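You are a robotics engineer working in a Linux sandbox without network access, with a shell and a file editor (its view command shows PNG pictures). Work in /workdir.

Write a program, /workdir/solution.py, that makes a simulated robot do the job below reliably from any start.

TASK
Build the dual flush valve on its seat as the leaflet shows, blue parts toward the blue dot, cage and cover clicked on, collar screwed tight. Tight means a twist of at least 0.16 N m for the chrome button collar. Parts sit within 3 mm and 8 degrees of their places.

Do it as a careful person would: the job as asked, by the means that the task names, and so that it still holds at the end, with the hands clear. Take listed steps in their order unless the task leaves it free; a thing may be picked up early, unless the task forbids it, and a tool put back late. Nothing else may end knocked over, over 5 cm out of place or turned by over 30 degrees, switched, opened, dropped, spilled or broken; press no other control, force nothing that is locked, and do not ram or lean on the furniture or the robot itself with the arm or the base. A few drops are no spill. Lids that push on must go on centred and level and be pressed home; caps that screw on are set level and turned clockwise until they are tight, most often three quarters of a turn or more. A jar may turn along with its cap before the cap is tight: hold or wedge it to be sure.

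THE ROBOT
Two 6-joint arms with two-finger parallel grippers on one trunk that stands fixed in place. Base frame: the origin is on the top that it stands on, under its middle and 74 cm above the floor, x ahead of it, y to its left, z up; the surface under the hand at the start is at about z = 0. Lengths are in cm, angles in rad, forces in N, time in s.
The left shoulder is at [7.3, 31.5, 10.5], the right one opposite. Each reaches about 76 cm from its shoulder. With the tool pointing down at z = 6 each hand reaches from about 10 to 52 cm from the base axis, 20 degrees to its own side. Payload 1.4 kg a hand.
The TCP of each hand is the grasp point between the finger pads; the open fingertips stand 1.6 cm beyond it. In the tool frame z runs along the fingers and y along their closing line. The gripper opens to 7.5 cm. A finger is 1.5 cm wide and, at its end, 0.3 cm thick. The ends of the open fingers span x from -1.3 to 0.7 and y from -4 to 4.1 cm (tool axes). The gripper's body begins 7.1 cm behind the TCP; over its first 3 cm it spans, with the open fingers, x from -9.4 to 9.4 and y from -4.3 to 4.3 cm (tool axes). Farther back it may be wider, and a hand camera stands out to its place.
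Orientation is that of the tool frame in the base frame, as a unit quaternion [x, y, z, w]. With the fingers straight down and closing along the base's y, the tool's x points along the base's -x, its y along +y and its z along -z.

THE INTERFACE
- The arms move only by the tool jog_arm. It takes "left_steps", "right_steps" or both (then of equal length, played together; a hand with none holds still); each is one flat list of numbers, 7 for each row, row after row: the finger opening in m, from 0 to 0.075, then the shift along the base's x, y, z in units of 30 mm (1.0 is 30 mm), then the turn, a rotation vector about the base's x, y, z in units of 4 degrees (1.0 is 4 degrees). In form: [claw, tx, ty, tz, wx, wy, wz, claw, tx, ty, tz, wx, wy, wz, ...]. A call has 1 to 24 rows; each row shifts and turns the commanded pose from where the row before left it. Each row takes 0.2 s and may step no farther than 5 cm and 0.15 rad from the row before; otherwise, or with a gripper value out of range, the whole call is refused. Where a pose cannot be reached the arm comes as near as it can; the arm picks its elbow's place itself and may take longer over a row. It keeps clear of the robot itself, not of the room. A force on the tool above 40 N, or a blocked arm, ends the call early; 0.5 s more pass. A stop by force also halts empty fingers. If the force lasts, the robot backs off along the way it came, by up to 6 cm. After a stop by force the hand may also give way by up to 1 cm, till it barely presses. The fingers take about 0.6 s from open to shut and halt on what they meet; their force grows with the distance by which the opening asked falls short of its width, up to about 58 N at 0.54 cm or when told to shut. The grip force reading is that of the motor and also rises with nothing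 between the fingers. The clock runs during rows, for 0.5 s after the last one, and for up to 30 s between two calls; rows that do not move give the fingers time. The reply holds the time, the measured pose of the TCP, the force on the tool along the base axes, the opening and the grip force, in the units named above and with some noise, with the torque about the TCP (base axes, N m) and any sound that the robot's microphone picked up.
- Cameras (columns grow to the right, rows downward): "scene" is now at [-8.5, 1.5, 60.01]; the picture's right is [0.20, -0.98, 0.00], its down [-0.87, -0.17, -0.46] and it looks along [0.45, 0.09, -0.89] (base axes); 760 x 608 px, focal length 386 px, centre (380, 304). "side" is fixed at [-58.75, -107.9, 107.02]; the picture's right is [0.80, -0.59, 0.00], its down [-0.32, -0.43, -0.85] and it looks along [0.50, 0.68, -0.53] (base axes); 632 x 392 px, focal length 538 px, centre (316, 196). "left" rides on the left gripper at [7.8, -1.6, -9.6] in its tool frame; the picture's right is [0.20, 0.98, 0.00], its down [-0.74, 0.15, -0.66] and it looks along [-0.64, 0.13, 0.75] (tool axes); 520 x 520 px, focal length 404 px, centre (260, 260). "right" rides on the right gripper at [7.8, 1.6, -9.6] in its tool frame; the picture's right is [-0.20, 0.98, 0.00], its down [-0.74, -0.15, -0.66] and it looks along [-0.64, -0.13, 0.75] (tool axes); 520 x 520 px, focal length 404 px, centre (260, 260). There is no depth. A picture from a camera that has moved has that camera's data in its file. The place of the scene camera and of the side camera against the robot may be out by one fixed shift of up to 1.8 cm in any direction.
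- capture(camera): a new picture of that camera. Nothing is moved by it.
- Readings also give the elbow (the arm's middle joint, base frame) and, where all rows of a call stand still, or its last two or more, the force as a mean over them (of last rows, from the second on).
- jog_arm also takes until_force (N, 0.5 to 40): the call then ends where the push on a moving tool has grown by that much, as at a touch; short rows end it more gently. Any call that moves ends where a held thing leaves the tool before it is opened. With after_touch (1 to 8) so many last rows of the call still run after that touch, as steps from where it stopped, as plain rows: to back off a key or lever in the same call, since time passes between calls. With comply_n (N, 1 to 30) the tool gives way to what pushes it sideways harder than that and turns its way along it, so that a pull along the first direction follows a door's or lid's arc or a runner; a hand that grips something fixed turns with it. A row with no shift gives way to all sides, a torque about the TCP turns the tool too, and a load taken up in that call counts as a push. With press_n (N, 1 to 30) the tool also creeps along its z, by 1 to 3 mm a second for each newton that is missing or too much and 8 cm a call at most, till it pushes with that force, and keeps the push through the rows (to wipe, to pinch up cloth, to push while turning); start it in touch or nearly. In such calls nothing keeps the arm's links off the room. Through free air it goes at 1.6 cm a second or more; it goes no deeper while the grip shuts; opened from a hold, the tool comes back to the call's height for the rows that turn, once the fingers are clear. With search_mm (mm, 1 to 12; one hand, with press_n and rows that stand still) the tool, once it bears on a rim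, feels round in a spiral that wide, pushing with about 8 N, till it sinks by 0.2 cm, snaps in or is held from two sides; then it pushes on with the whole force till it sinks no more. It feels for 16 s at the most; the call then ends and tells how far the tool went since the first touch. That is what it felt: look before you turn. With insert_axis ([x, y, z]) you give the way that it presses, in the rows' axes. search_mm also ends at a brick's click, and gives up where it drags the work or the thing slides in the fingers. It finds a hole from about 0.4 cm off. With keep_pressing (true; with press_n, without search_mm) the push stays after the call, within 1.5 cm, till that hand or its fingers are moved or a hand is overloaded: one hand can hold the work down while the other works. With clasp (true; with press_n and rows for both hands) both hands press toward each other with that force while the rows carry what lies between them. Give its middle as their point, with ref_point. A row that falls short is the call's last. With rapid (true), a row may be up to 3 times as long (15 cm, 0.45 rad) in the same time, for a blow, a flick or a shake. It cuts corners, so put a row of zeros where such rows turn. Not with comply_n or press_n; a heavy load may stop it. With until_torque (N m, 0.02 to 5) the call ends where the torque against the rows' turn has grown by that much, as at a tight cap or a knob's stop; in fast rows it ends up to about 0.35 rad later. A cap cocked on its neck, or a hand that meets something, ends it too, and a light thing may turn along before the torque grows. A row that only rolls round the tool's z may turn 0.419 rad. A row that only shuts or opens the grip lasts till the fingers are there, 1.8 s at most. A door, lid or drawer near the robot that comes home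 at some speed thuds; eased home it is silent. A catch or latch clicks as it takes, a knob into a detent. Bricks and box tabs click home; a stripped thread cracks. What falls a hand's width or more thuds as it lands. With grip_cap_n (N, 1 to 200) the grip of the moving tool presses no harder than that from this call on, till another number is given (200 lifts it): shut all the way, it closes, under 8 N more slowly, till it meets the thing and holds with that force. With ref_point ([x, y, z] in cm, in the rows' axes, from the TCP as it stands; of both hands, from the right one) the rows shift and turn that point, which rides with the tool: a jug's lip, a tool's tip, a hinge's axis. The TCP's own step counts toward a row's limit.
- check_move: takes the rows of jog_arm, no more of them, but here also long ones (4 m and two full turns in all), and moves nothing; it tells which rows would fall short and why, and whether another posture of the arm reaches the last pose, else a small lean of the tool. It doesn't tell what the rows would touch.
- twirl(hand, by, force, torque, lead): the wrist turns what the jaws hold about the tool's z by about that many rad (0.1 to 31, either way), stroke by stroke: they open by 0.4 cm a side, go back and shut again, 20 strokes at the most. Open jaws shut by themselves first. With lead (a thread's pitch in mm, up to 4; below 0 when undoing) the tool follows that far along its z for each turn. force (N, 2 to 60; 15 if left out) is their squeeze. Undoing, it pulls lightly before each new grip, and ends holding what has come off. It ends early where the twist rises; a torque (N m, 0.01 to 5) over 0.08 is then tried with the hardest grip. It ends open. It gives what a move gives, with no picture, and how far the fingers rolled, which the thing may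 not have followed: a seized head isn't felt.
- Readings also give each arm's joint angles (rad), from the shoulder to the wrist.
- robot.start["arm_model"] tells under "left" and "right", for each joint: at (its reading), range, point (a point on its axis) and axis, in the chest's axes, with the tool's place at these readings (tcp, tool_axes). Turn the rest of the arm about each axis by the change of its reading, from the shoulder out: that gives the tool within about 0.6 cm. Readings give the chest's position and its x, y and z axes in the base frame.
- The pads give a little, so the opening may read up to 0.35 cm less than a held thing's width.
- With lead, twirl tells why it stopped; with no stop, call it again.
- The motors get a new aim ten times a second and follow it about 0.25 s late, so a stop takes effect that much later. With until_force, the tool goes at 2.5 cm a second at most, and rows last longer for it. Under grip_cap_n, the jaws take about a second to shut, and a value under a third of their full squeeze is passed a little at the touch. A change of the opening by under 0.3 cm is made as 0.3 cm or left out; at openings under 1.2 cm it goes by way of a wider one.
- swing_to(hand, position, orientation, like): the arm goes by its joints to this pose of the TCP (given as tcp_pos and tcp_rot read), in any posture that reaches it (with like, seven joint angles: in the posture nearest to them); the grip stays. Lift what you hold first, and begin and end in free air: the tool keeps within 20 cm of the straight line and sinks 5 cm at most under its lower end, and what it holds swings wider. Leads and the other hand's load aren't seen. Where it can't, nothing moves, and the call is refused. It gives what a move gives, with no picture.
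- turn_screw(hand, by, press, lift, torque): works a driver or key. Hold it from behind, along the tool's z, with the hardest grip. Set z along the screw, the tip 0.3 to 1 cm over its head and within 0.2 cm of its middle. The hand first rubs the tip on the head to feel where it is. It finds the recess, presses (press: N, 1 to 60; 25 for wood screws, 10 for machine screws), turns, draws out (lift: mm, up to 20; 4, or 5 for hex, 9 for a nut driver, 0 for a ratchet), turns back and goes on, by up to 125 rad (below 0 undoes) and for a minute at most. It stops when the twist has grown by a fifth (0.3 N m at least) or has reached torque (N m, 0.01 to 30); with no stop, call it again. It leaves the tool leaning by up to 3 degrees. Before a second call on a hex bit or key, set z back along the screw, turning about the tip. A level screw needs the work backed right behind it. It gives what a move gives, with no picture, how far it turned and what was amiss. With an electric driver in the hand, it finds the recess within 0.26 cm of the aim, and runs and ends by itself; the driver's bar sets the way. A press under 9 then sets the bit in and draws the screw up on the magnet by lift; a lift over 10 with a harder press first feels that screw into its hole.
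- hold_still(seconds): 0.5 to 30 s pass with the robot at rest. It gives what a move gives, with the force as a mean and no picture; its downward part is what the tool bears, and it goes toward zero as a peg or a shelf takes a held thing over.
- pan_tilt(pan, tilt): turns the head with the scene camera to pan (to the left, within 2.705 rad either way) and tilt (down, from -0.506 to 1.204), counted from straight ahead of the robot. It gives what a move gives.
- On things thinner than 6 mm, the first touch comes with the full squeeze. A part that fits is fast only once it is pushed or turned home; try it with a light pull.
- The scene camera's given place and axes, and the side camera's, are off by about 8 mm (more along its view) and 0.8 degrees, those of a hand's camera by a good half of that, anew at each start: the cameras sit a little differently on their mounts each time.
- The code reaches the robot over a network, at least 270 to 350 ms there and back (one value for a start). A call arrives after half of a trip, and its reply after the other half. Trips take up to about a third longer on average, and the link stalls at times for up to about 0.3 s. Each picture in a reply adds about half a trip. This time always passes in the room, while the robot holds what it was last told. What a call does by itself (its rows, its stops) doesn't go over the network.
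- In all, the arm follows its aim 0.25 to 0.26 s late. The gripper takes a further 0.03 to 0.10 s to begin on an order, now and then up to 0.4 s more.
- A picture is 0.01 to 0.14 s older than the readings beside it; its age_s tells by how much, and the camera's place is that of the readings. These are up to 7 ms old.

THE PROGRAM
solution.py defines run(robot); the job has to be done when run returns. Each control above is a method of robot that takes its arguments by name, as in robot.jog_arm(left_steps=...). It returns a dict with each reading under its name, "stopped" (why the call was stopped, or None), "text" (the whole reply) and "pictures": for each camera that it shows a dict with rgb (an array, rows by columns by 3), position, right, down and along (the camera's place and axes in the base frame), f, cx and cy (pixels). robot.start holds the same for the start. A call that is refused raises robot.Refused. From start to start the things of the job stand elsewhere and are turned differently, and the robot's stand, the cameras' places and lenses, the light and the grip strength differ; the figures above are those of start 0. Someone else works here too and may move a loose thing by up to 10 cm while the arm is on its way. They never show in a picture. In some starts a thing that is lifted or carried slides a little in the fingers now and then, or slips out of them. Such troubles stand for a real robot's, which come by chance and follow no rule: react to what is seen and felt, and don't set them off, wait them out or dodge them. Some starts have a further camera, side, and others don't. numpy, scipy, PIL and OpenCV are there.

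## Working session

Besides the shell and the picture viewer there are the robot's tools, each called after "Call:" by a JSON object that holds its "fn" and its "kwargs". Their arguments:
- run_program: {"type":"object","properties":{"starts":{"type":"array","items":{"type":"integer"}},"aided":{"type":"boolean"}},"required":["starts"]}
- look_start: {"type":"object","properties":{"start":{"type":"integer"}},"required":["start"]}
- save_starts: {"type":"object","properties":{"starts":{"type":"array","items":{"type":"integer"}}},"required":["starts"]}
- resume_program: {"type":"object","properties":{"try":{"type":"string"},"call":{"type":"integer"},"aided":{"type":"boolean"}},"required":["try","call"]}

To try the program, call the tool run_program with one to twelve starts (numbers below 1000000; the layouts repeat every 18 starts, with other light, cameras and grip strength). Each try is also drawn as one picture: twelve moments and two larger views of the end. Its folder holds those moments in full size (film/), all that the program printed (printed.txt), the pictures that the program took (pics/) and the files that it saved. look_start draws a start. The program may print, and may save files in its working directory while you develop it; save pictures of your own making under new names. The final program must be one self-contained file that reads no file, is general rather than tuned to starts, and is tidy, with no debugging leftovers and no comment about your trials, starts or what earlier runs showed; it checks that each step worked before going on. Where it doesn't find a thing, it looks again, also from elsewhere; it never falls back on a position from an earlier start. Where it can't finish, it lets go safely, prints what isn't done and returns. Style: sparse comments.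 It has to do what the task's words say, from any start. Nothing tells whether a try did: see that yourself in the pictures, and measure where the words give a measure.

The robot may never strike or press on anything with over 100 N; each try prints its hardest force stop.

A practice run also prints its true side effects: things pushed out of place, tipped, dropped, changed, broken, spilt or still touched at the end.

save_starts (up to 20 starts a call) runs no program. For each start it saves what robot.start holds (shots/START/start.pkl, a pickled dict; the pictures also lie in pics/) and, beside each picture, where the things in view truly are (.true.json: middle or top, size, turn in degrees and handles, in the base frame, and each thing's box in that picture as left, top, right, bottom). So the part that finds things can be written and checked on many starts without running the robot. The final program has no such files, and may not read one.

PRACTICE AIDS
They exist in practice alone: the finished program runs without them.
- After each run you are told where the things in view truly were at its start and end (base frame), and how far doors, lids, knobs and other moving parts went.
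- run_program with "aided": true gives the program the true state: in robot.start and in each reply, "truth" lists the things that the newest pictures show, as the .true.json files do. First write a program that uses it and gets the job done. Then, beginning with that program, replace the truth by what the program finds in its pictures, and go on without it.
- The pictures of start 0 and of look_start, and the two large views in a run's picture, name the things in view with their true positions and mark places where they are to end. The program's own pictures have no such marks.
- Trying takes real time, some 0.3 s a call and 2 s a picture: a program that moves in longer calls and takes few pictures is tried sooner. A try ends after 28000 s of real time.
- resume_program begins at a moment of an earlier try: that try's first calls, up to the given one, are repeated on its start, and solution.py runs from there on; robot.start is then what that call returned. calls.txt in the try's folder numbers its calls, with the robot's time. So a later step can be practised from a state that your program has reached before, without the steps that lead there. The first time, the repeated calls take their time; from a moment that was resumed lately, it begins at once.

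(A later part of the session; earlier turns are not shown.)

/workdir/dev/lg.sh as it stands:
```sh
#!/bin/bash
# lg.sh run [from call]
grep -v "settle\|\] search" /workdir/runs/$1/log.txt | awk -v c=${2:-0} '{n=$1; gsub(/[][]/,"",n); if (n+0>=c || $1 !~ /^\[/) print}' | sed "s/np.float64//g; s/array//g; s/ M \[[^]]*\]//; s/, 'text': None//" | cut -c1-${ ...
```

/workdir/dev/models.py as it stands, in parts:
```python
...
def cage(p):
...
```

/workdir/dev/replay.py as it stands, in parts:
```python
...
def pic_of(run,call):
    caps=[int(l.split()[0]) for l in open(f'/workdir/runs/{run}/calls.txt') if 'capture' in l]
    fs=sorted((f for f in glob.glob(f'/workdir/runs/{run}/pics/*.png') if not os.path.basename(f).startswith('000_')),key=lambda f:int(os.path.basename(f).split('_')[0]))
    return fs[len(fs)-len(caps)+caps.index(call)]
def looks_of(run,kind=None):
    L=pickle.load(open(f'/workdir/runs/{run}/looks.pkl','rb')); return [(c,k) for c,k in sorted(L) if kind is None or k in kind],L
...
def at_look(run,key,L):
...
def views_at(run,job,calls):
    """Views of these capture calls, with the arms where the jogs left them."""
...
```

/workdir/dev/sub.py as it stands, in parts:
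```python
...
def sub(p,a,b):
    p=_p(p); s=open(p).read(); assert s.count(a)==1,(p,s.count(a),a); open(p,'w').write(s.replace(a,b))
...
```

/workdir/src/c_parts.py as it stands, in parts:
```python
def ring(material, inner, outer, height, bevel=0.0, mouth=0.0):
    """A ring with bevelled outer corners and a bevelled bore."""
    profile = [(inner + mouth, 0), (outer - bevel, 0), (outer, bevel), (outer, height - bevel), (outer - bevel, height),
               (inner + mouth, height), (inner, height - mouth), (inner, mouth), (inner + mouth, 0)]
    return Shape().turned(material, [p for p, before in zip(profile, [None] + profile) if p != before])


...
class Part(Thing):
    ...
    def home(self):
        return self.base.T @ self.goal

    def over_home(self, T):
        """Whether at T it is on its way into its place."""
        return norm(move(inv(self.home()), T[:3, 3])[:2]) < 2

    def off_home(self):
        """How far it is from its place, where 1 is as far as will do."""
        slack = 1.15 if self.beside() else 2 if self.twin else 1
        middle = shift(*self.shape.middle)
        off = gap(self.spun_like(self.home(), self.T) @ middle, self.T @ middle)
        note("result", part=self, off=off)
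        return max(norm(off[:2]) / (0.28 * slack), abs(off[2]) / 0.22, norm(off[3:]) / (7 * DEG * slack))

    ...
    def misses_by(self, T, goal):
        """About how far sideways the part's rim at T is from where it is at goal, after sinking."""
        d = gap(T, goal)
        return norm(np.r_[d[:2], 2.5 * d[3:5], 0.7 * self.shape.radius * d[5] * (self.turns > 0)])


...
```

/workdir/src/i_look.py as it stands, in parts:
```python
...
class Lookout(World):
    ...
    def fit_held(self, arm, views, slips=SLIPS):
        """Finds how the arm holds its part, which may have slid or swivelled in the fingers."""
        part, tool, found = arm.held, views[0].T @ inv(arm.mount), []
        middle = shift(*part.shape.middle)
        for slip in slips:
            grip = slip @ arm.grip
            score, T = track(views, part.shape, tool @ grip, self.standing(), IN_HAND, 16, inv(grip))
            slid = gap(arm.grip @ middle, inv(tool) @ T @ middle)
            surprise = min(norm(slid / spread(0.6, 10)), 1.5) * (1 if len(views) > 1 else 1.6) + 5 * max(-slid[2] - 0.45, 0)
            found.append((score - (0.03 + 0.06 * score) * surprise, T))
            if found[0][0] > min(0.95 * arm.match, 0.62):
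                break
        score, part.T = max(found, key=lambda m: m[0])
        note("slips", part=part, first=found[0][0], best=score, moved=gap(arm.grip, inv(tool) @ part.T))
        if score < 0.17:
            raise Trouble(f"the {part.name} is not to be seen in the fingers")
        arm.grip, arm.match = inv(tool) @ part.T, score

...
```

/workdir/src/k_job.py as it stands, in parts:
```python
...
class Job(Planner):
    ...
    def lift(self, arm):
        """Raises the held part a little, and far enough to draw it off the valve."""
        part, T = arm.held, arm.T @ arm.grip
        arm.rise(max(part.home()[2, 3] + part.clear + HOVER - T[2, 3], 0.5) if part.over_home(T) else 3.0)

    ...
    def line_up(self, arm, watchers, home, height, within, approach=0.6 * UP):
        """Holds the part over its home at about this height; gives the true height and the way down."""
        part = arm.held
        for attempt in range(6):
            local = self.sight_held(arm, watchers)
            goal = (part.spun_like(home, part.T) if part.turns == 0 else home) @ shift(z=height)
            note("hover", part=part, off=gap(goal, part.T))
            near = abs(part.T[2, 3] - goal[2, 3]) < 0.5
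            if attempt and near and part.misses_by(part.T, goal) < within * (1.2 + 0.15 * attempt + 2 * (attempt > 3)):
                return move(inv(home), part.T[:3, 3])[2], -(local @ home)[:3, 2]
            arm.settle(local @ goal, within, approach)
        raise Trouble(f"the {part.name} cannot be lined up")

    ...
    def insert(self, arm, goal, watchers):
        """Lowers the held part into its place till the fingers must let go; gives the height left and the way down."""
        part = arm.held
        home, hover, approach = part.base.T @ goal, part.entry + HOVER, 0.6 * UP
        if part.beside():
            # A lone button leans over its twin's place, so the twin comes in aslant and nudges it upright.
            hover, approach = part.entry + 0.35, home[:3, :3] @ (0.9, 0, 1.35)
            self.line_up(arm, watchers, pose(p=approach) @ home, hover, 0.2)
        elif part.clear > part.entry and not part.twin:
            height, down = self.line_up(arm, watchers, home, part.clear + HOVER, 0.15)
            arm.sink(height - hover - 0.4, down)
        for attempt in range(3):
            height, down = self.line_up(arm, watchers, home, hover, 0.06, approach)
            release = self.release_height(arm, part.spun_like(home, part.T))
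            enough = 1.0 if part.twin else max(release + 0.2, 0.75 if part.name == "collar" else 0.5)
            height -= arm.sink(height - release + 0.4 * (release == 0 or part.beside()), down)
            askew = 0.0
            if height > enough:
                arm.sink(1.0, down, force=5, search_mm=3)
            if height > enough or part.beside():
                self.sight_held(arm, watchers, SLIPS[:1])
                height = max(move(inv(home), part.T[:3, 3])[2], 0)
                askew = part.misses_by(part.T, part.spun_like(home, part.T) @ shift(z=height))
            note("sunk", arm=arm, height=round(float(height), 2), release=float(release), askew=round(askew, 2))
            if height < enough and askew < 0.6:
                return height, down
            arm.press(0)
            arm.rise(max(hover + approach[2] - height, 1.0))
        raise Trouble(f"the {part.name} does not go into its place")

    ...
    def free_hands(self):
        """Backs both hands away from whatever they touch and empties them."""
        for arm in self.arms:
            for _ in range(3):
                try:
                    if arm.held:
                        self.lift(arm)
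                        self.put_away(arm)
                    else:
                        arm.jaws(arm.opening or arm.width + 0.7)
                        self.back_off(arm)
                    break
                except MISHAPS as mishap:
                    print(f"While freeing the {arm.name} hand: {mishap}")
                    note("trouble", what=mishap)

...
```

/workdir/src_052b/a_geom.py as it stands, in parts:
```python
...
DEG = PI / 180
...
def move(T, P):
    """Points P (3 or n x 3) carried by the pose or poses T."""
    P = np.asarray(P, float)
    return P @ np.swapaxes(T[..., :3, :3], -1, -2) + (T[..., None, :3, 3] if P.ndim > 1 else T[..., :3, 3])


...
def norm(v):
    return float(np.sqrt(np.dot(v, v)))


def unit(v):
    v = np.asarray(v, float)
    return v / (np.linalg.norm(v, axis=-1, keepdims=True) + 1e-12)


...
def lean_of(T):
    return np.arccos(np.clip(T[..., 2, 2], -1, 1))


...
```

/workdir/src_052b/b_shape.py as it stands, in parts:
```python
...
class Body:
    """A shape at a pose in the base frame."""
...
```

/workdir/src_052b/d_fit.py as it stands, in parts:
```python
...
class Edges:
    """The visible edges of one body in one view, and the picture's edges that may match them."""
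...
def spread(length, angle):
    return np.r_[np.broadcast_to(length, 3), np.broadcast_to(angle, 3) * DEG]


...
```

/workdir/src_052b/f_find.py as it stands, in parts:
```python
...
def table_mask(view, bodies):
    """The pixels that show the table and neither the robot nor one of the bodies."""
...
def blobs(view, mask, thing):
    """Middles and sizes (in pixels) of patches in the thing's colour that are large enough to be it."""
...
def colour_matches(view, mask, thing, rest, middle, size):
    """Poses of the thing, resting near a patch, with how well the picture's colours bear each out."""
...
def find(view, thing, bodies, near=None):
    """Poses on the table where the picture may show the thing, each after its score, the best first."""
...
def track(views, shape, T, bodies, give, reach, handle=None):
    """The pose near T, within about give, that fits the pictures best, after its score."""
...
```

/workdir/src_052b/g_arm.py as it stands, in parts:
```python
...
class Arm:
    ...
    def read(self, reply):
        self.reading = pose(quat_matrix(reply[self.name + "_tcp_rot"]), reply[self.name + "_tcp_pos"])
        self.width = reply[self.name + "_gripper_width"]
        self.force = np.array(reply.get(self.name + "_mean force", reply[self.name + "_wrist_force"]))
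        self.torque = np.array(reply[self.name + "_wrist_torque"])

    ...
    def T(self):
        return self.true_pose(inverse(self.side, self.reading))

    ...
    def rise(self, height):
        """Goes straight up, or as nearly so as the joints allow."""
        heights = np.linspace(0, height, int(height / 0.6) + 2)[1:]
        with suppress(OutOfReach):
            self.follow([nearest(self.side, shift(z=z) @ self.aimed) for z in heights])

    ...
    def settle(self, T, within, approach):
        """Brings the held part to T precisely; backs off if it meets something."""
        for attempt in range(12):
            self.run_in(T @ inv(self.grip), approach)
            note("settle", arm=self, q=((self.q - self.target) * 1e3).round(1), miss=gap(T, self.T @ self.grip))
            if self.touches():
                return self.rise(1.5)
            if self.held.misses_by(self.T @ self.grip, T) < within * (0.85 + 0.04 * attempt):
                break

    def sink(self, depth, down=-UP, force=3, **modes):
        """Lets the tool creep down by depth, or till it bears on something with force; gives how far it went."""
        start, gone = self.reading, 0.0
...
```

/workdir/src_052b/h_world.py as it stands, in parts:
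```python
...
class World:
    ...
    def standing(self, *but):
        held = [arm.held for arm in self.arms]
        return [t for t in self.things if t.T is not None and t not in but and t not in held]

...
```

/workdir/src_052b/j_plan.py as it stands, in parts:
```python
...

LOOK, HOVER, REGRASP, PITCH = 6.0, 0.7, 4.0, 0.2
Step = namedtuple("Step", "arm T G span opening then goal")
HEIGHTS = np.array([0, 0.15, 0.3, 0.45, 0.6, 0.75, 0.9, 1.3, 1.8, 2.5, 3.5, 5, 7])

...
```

View /workdir/v/b.jpg

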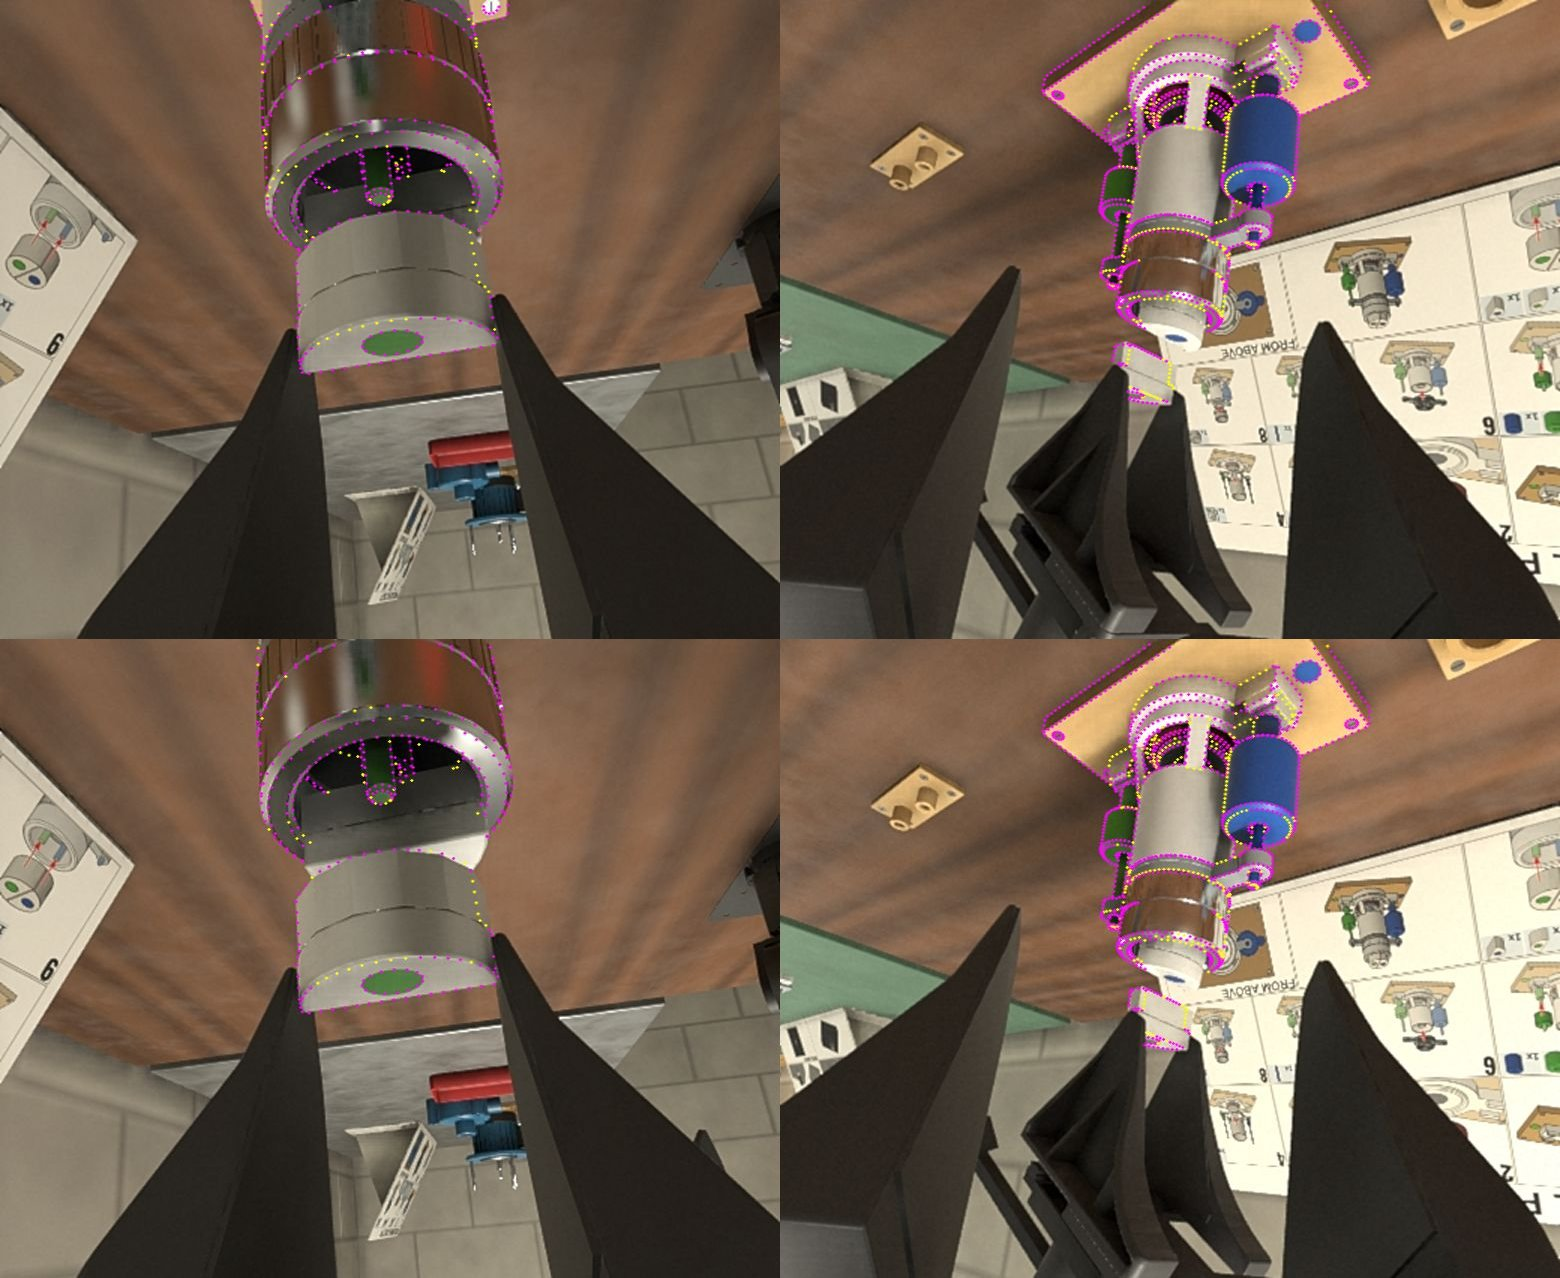

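View /workdir/v/a.jpg

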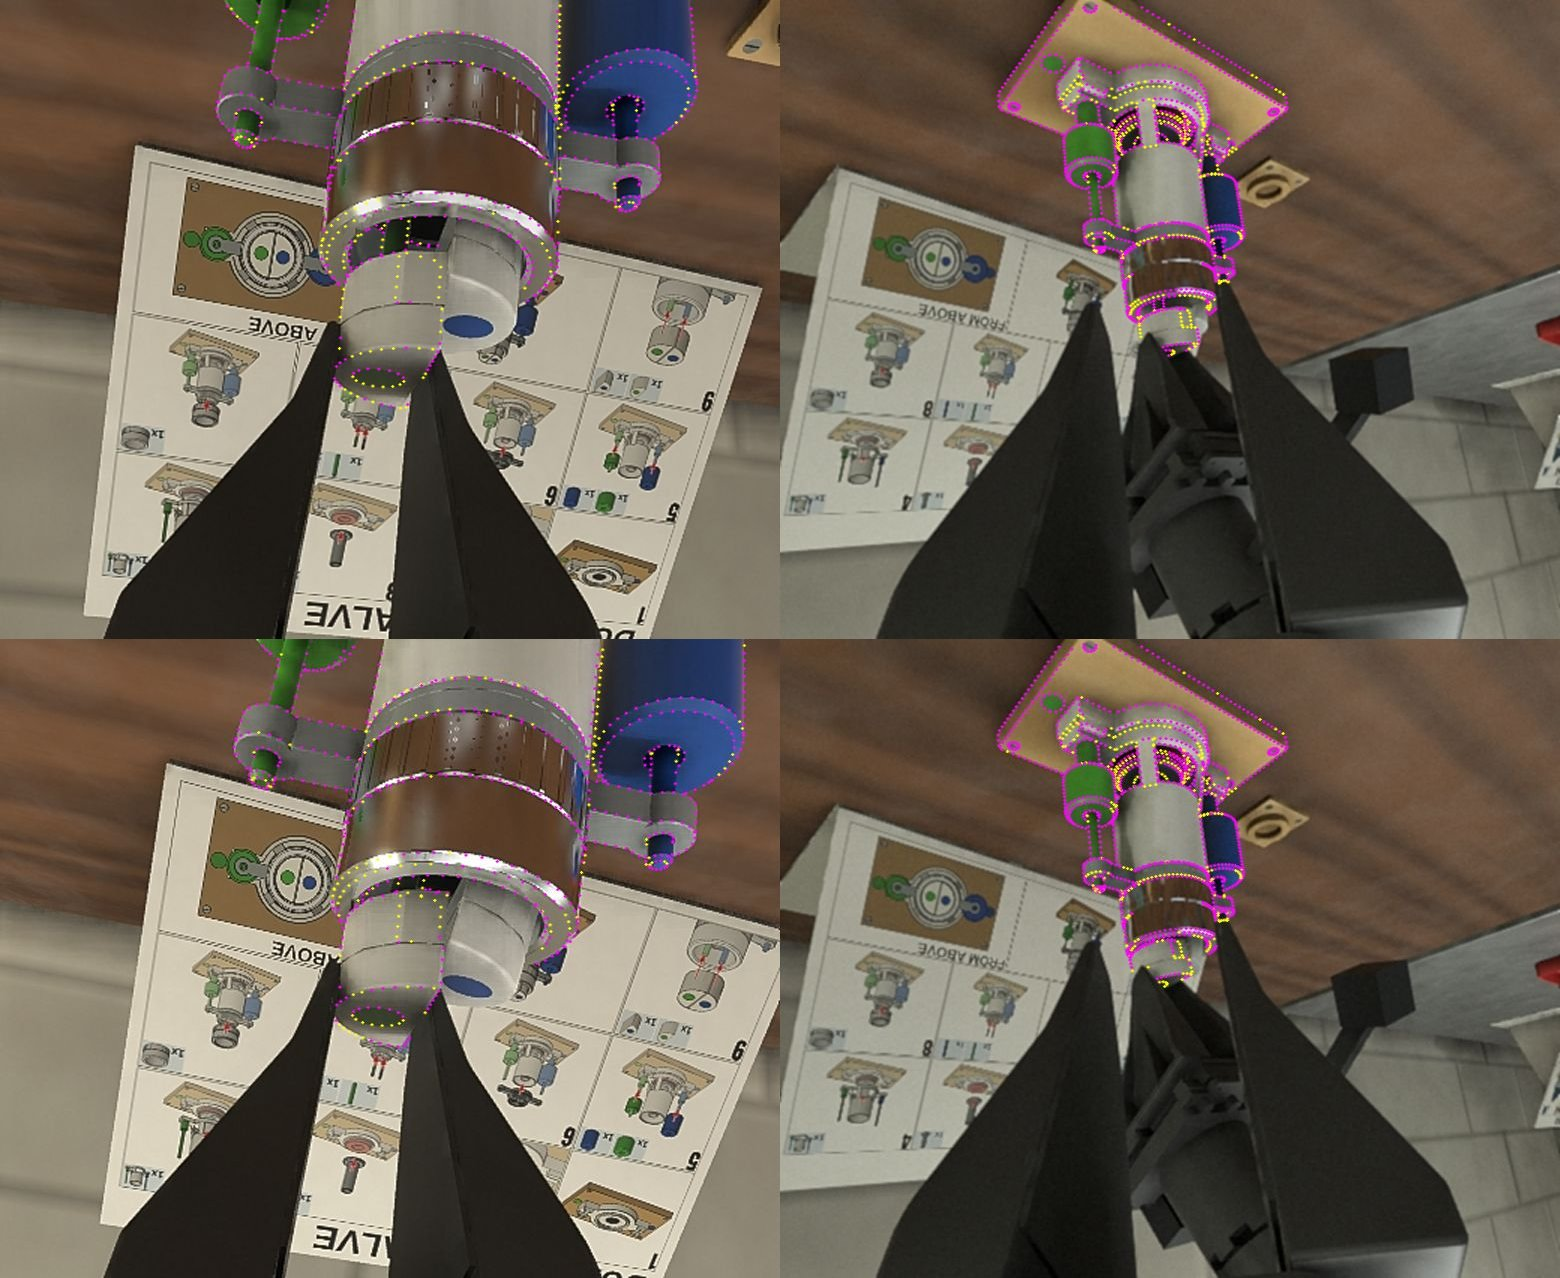

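```bash
cd /workdir && cat > dev/e12.py <<'EOF'
from sub import *
sub('k','''            enough = 1.0 if part.twin else max(release + 0.2, 0.75 if part.name == "collar" else 0.5)
''','''            enough = 1.0 if part.twin else max(release + 0.2, part.entry - SLIDES, 0.75 if part.name == "collar" else 0.5)
''')
sub('j','LOOK, HOVER, REGRASP, PITCH = 6.0, 0.7, 4.0, 0.2\n','''LOOK, HOVER, REGRASP, PITCH = 6.0, 0.7, 4.0, 0.2
SLIDES = 1.2  # This far into its fit a part is guided, and may jam if it is drawn out again.
''')
sub('k','''                try:
                    if arm.held:
                        self.lift(arm)
''','''                try:
                    if arm.held and arm.held.guided(arm.T @ arm.grip):
                        arm.held.T, arm.held = arm.T @ arm.grip, None
                    if arm.held:
                        self.lift(arm)
''')
sub('c','''    def off_home(self):''','''    def guided(self, T):
        """Whether at T it is so far into its fit that it had better be let go than drawn out."""
        return self.over_home(T) and 0 < T[2, 3] - self.home()[2, 3] + 0.3 < self.entry - SLIDES + 0.3

    def off_home(self):''')
sub('c','return self.over_home(T) and 0 < T[2, 3] - self.home()[2, 3] + 0.3 < self.entry - SLIDES + 0.3','return self.over_home(T) and -0.3 < T[2, 3] - self.home()[2, 3] < self.entry - GUIDED')
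sub('j','SLIDES = 1.2  # This far into its fit a part is guided, and may jam if it is drawn out again.\n','')
sub('k','part.entry - SLIDES','part.entry - GUIDED')
sub('c','def ring(material','GUIDED = 1.2\n\n\ndef ring(material')
sub('g','''        """Brings the held part to T precisely; backs off if it meets something."""''','''        """Brings the held part to T precisely; if it meets something, backs off and gives False."""''')
sub('g','''                return self.rise(1.5)
            if self.held.misses_by(self.T @ self.grip, T) < within * (0.85 + 0.04 * attempt):
                break
''','''                self.rise(1.5)
                return False
            if self.held.misses_by(self.T @ self.grip, T) < within * (0.85 + 0.04 * attempt):
                break
        return True
''')
sub('k','''            arm.settle(local @ goal, within, approach)
''','''            if not arm.settle(local @ goal, within, approach):
                approach = approach + 0.45 * unit(approach * [1, 1, 0])
''')
sub('i','min(norm(slid / spread(0.6, 10)), 1.5) * (1 if len(views) > 1 else 1.6)','min(norm(slid / spread(0.6, 10)), 2) * (1 if len(views) > 1 else 1.3)')
EOF
cd dev && python3 e12.py && cd .. && python3 dev/build.py; tail -5 src/b_shape.py; head -5 src/c_parts.py; dev/lg.sh 053_start83 0 200 | sed -n 1,3p; grep "search" runs/053_start83/log.txt | cut -c1-200; dev/sum.sh 053 | grep -v "^   sunk\|result"
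```

```text
2804 lines
            j = part[closer]
            dist[j], material[j], normal[j], owner[j] = t[closer], m[closer], n[closer] @ R.T, i
    return dist, material, normal, owner


GUIDED = 1.2


def ring(material, inner, outer, height, bevel=0.0, mouth=0.0):
    """A ring with bevelled outer corners and a bevelled bore."""
[34] calibrated 10 seat [ 34.9  -28.2    1.58] [[-21, 26, -22, -8, -6, 15, -5, 0, 0, 7, -15, 1, 1, 2], [2, 0, -22, -46, -13, -81, 0, -7, 0, -5, 1, -1, -1, 0]] rms [0.6 0.4 0.2mm 0.1 0.1 0.2deg]
[64] found {'leaflet': [65.3, -27.7], 'seat': [34.9, -28.2], 'rod stand': [29.2, -52.0], 'nest': [37.4, -12.9], 'washer': [18.5, -21.7], 'lift tube': [41.0, -2.4], 'cage': None, 'blue float': [43.2, 6
[64] ===== washer 221s
[4] search {'low': {}}
[39] search {'low': {'rod stand': 0.32, 'cage': 0.0, 'green push rod': 0.0}}
[41] search {'low': {'rod stand': 0.47, 'cage': 0.0}}
[43] search {'low': {'rod stand': 0.47, 'cage': 0.0}}
[45] search {'low': {'rod stand': 0.47, 'cage': 0.0}}
[47] search {'low': {'rod stand': 0.47, 'cage': 0.0}}
[49] search {'low': {'rod stand': 0.47, 'cage': 0.0}}
[53] search {'low': {'rod stand': 0.47, 'cage': 0.0}}
[55] search {'low': {'rod stand': 0.47, 'cage': 0.0}}
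[61] search {'low': {'rod stand': 0.47, 'cage': 0.0}}
[63] search {'low': {'rod stand': 0.47, 'cage': 0.0}}
[141] search {'low': {'cage': 0.0}}
[143] search {'low': {'cage': 0.0}}
[145] search {'low': {'cage': 0.0}}
[147] search {'low': {'cage': 0.0}}
[149] search {'low': {'cage': 0.0}}
[151] search {'low': {'cage': 0.0}}
[171] search {'low': {'cage': 0.0}}
[173] search {'low': {'cage': 0.0}}
[175] search {'low': {'cage': 0.0}}
[177] search {'low': {'cage': 0.0}}
[179] search {'low': {'cage': 0.0}}
[181] search {'low': {'cage': 0.0}}
[185] search {'low': {'cage': 0.0}}
[187] search {'low': {'cage': 0.0}}
[193] search {'low': {'cage': 0.0}}
[195] search {'low': {'cage': 0.0}}
[197] search {'low': {'cage': 0.0}}
[199] search {'low': {'cage': 0.0}}
[201] search {'low': {'cage': 0.25}}
[203] search {'low': {'cage': 0.25}}
[207] search {'low': {'cage': 0.38}}
== 053_start74 [611] end 1129s
[226]    REPLY stopped in row 4 (right hand): it sank and bears again, or is held from two sides; the commanded pose is now the measured one ['the right tool went since t
[527] TROUBLE the green button cannot be lined up
== 053_start75 [497] end 943s
== 053_start76 [528] end 967s
== 053_start77 [584] end 1077s
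[127] TROUBLE the cage is not where it was seen
[291]    REPLY stopped in row 4 (left hand): it sank and bears again, or is held from two sides; the commanded pose is now the measured one ['the left tool went since the
== 053_start78 [544] end 998s
== 053_start79 [332] end 673s
[198]    REPLY None ['heard: pop']
[201] TROUBLE the green float is not to be seen in the fingers
[209]    REPLY None ["left hand out of reach, approached as far as the arm can: row 1 (row 1: the arm would meet the robot's body; short by 2.0 cm and 0.052 rad)"]
[209] TROUBLE the left arm stopped short (out of reach)
[250] TROUBLE the blue float is not where it was seen
[262] TROUBLE no grasp brings the blue float to its place
[275] TROUBLE no grasp brings the blue float to its place
[288] TROUBLE no grasp brings the blue float to its place
[301] TROUBLE no grasp brings the blue float to its place
[315] TROUBLE no grasp brings the blue float to its place
[328] TROUBLE no grasp brings the blue float to its place
== 053_start80 [652] end 1187s
[587] TROUBLE the green button cannot be lined up
== 053_start81 [557] end 1054s
== 053_start82 [641] end 1112s
[55] TROUBLE the jaws did not close on the washer
[525] TROUBLE the green button sits badly in the fingers
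== 053_start83 [661] end 1080s
[151] TROUBLE the cage was not found
== 053_start84 [654] end 1142s
[593] TROUBLE the green button does not go into its place
== 053_start85 [524] end 1008s
```

```bash
cd /workdir && cat > dev/sv.py <<'EOF'
exec(open('/workdir/dev/replay.py').read())
run=sys.argv[1]
ims=[cv2.imread(pic_of(run,int(c)))[:520,:760] for c in sys.argv[2:]]
ims=[cv2.copyMakeBorder(i,0,520-i.shape[0],0,760-i.shape[1],0) for i in ims]
if len(ims)%2: ims.append(0*ims[0])
cv2.imwrite('/workdir/v/a.jpg',np.vstack([np.hstack(ims[k:k+2]) for k in range(0,len(ims),2)]))
EOF
python3 dev/sv.py 053_start83 39 43 47 49 53 207
```

```text
(no output)
```

View /workdir/v/a.jpg

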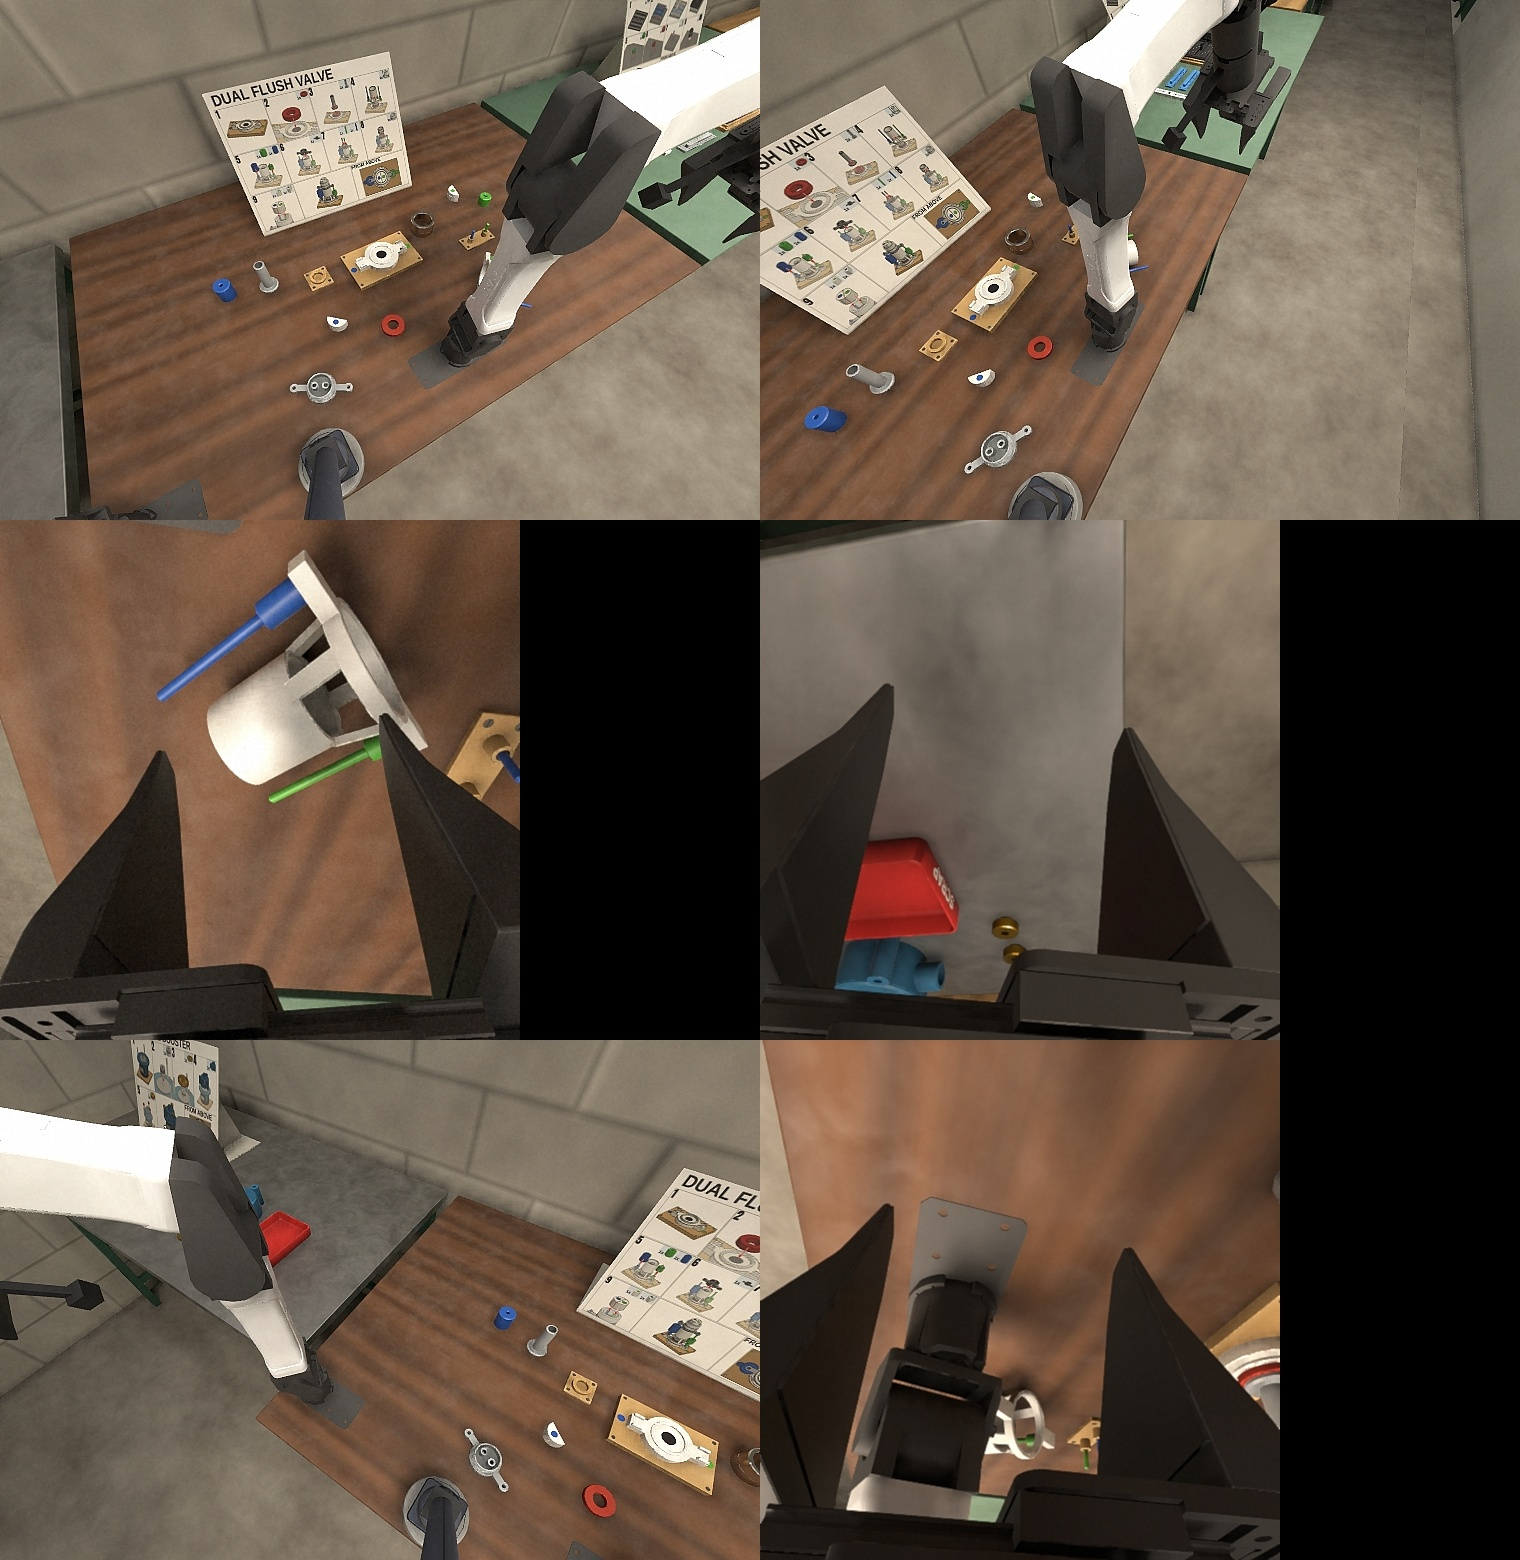

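```bash
cd /workdir && cat > dev/t46.py <<'EOF'
exec(open('/workdir/dev/replay.py').read())
run='053_start83'; keys,L=looks_of(run,['search']); print(keys)
s,args=pickle.loads(L[keys[2]]); L[keys[2]]=pickle.dumps((s,[]))
job,args=at_look(run,keys[2],L); cage=job.parts[2]
for c,view in views_at(run,job,(47,149)):
    bodies=job.standing(cage); mask=table_mask(view,bodies); print(c,view.bias,view.T[:3,3],mask.mean())
    bl=blobs(view,mask,cage); print([(m.round(),s) for m,s in bl])
    for m,s in bl[:3]:
        for rest in cage.rests: print('   ',sorted([round(float(x[0]),2) for x in colour_matches(view,mask,cage,rest,m,s)])[-3:])
    print([('%.2f'%s,round(lean_of(T)/DEG),move(T,cage.shape.middle).round().tolist()) for s,T in find(view,cage,bodies)])
    im=view.rgb[...,::-1].copy(); im[~mask]//=3; cv2.imwrite(f'/workdir/v/m{c}.jpg',im)
cv2.imwrite('/workdir/v/a.jpg',np.hstack([cv2.imread(f'/workdir/v/m{c}.jpg') for c in (47,149)]))
EOF
python3 dev/t46.py
```

```text
[(0, 'search'), (37, 'search'), (136, 'search'), (165, 'search')]
47 [-0.05 -0.02  4.59] [ 11.22 -36.    22.55] 0.6481065088757396
[(array([318., 148.]), np.float64(117.0)), (array([ 28., 310.]), np.float64(103.5))]
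    [0.41, 0.42, 0.48]
    [0.37, 0.41, 0.47]
    [0.4, 0.42, 0.48]
    [0.48, 0.48, 0.48]
    [0.46, 0.46, 0.47]
    [0.46, 0.46, 0.47]
[('0.22', 95, [14.0, -49.0, 2.0]), ('0.15', 94, [16.0, -46.0, 3.0]), ('0.15', 1, [17.0, -47.0, 5.0]), ('0.10', 95, [-5.0, -67.0, 3.0]), ('0.04', 0, [-6.0, -63.0, 5.0]), ('0.04', 0, [-6.0, -63.0, 5.0]), ('0.03', 95, [-7.0, -63.0, 3.0])]
149 [-0.05 -0.02  4.6 ] [ 11.3  -35.96  22.48] 0.647810650887574
[(array([314., 152.]), np.float64(116.5)), (array([ 35., 322.]), np.float64(101.5))]
    [0.42, 0.45, 0.45]
    [0.42, 0.44, 0.51]
    [0.42, 0.43, 0.46]
    [0.46, 0.48, 0.48]
    [0.43, 0.43, 0.44]
    [0.43, 0.43, 0.44]
[('0.13', 95, [14.0, -49.0, 3.0]), ('0.13', 96, [13.0, -50.0, 3.0]), ('0.11', 3, [17.0, -47.0, 5.0]), ('0.05', 95, [-6.0, -61.0, 3.0]), ('0.04', 0, [-5.0, -65.0, 5.0]), ('0.04', 95, [-6.0, -61.0, 3.0]), ('0.04', 0, [-5.0, -65.0, 5.0])]
```

View /workdir/v/a.jpg

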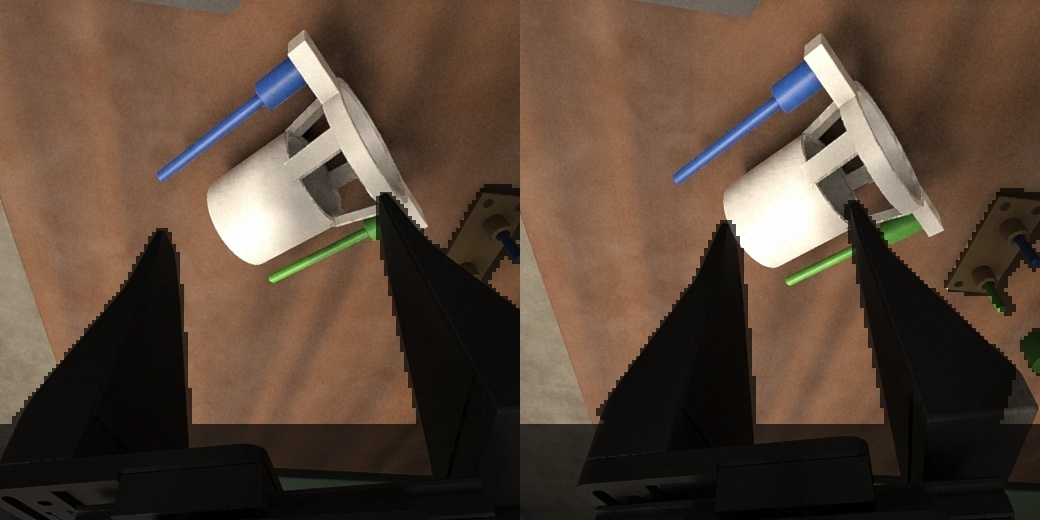

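```bash
cd /workdir && dev/lg.sh 053_start83 205 200 | head -8; cat > dev/t47.py <<'EOF'
exec(open('/workdir/dev/replay.py').read())
run='053_start83'; keys,L=looks_of(run,['inspect','plan'])
ks=[k for k in keys if k[0]>205][:5]
for k in ks:
    job,args=at_look(run,k,L); print(k,job.parts[2].T[:3].round(2).tolist())
job,args=at_look(run,ks[2],L); cage=job.parts[2]; T=cage.T.copy()
for c,view in views_at(run,job,(47,)):
    im=view.rgb[...,::-1].copy()
    bodies=job.standing(cage); mask=table_mask(view,bodies)
    for col,P in (((0,0,255),T),((255,255,0),find(view,cage,bodies)[0][1])):
        b=Body(cage.shape,P); e=Edges(view,b,[b])
        for p in e.px: cv2.circle(im,tuple(int(x) for x in p),1,col,-1)
    print(track([view],cage.shape,T,bodies,spread(0.6,4),25))
    cv2.imwrite('/workdir/v/a.jpg',cv2.resize(im,None,fx=2,fy=2))
EOF
python3 dev/t47.py
```

```text
[207] plan cage right cost 0.1+11.6 tilt 105 tcp z 7.66 at [ 18.12 -44.25   3.46]  [(([33., -3.]), (-0.1)), (([30.,  2.]), (1.0))]
[211] inspect cage score 0.47 edges 0.68 366 moved [-0.9 0.2 2.0mm -0.5 0.1 -0.2deg] z 3.66
[214]   reach {'crept': ([ 0., -0., -0.])} [-0.9 1.2 -0.5mm 0.5 0.2 0.0deg] F [1.4 1.3 0.9] w 7.5
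[215]   gripped {}  F [ 0.64 -0.18  1.71] w 5.54
[223]   sink {'rows': 9, 'gone': 1.08} [0.0 0.2 -10.8mm 0.1 -0.1 -0.0deg] F [-0.26  0.24  2.25] w 5.52
[223]   set down {} [-1.2 -0.2 4.0mm -0.3 0.4 0.3deg] F [-0.26  0.24  2.25] w 5.52
[226] plan cage left cost 1.2+6.0 tilt -45 tcp z 8.27 at [32.47 -2.71  3.57]  [(([30.,  2.]), (1.0))]
[232] inspect cage score 0.46 edges 0.54 415 moved [-1.7 0.4 -3.0mm -0.3 2.8 0.6deg] z 3.26
(207, 'plan') [[-0.73, 0.05, -0.68, 18.12], [0.68, 0.06, -0.73, -44.25], [0.0, -1.0, -0.08, 3.46]]
(211, 'inspect') [[-0.73, 0.05, -0.68, 18.12], [0.68, 0.06, -0.73, -44.25], [0.0, -1.0, -0.08, 3.46]]
(226, 'plan') [[0.86, 0.04, -0.5, 32.47], [0.5, -0.08, 0.86, -2.71], [0.0, -1.0, -0.09, 3.57]]
(232, 'inspect') [[0.86, 0.04, -0.5, 32.47], [0.5, -0.08, 0.86, -2.71], [0.0, -1.0, -0.09, 3.57]]
(246, 'plan') [[-0.87, -0.5, 0.0, 29.99], [0.5, -0.87, 0.0, 1.97], [0.0, 0.0, 1.0, 0.0]]
(0.0, array([[ 0.86,  0.04, -0.5 , 32.47],
       [ 0.5 , -0.08,  0.86, -2.71],
       [ 0.  , -1.  , -0.09,  3.57],
       [ 0.  ,  0.  ,  0.  ,  1.  ]]))
```

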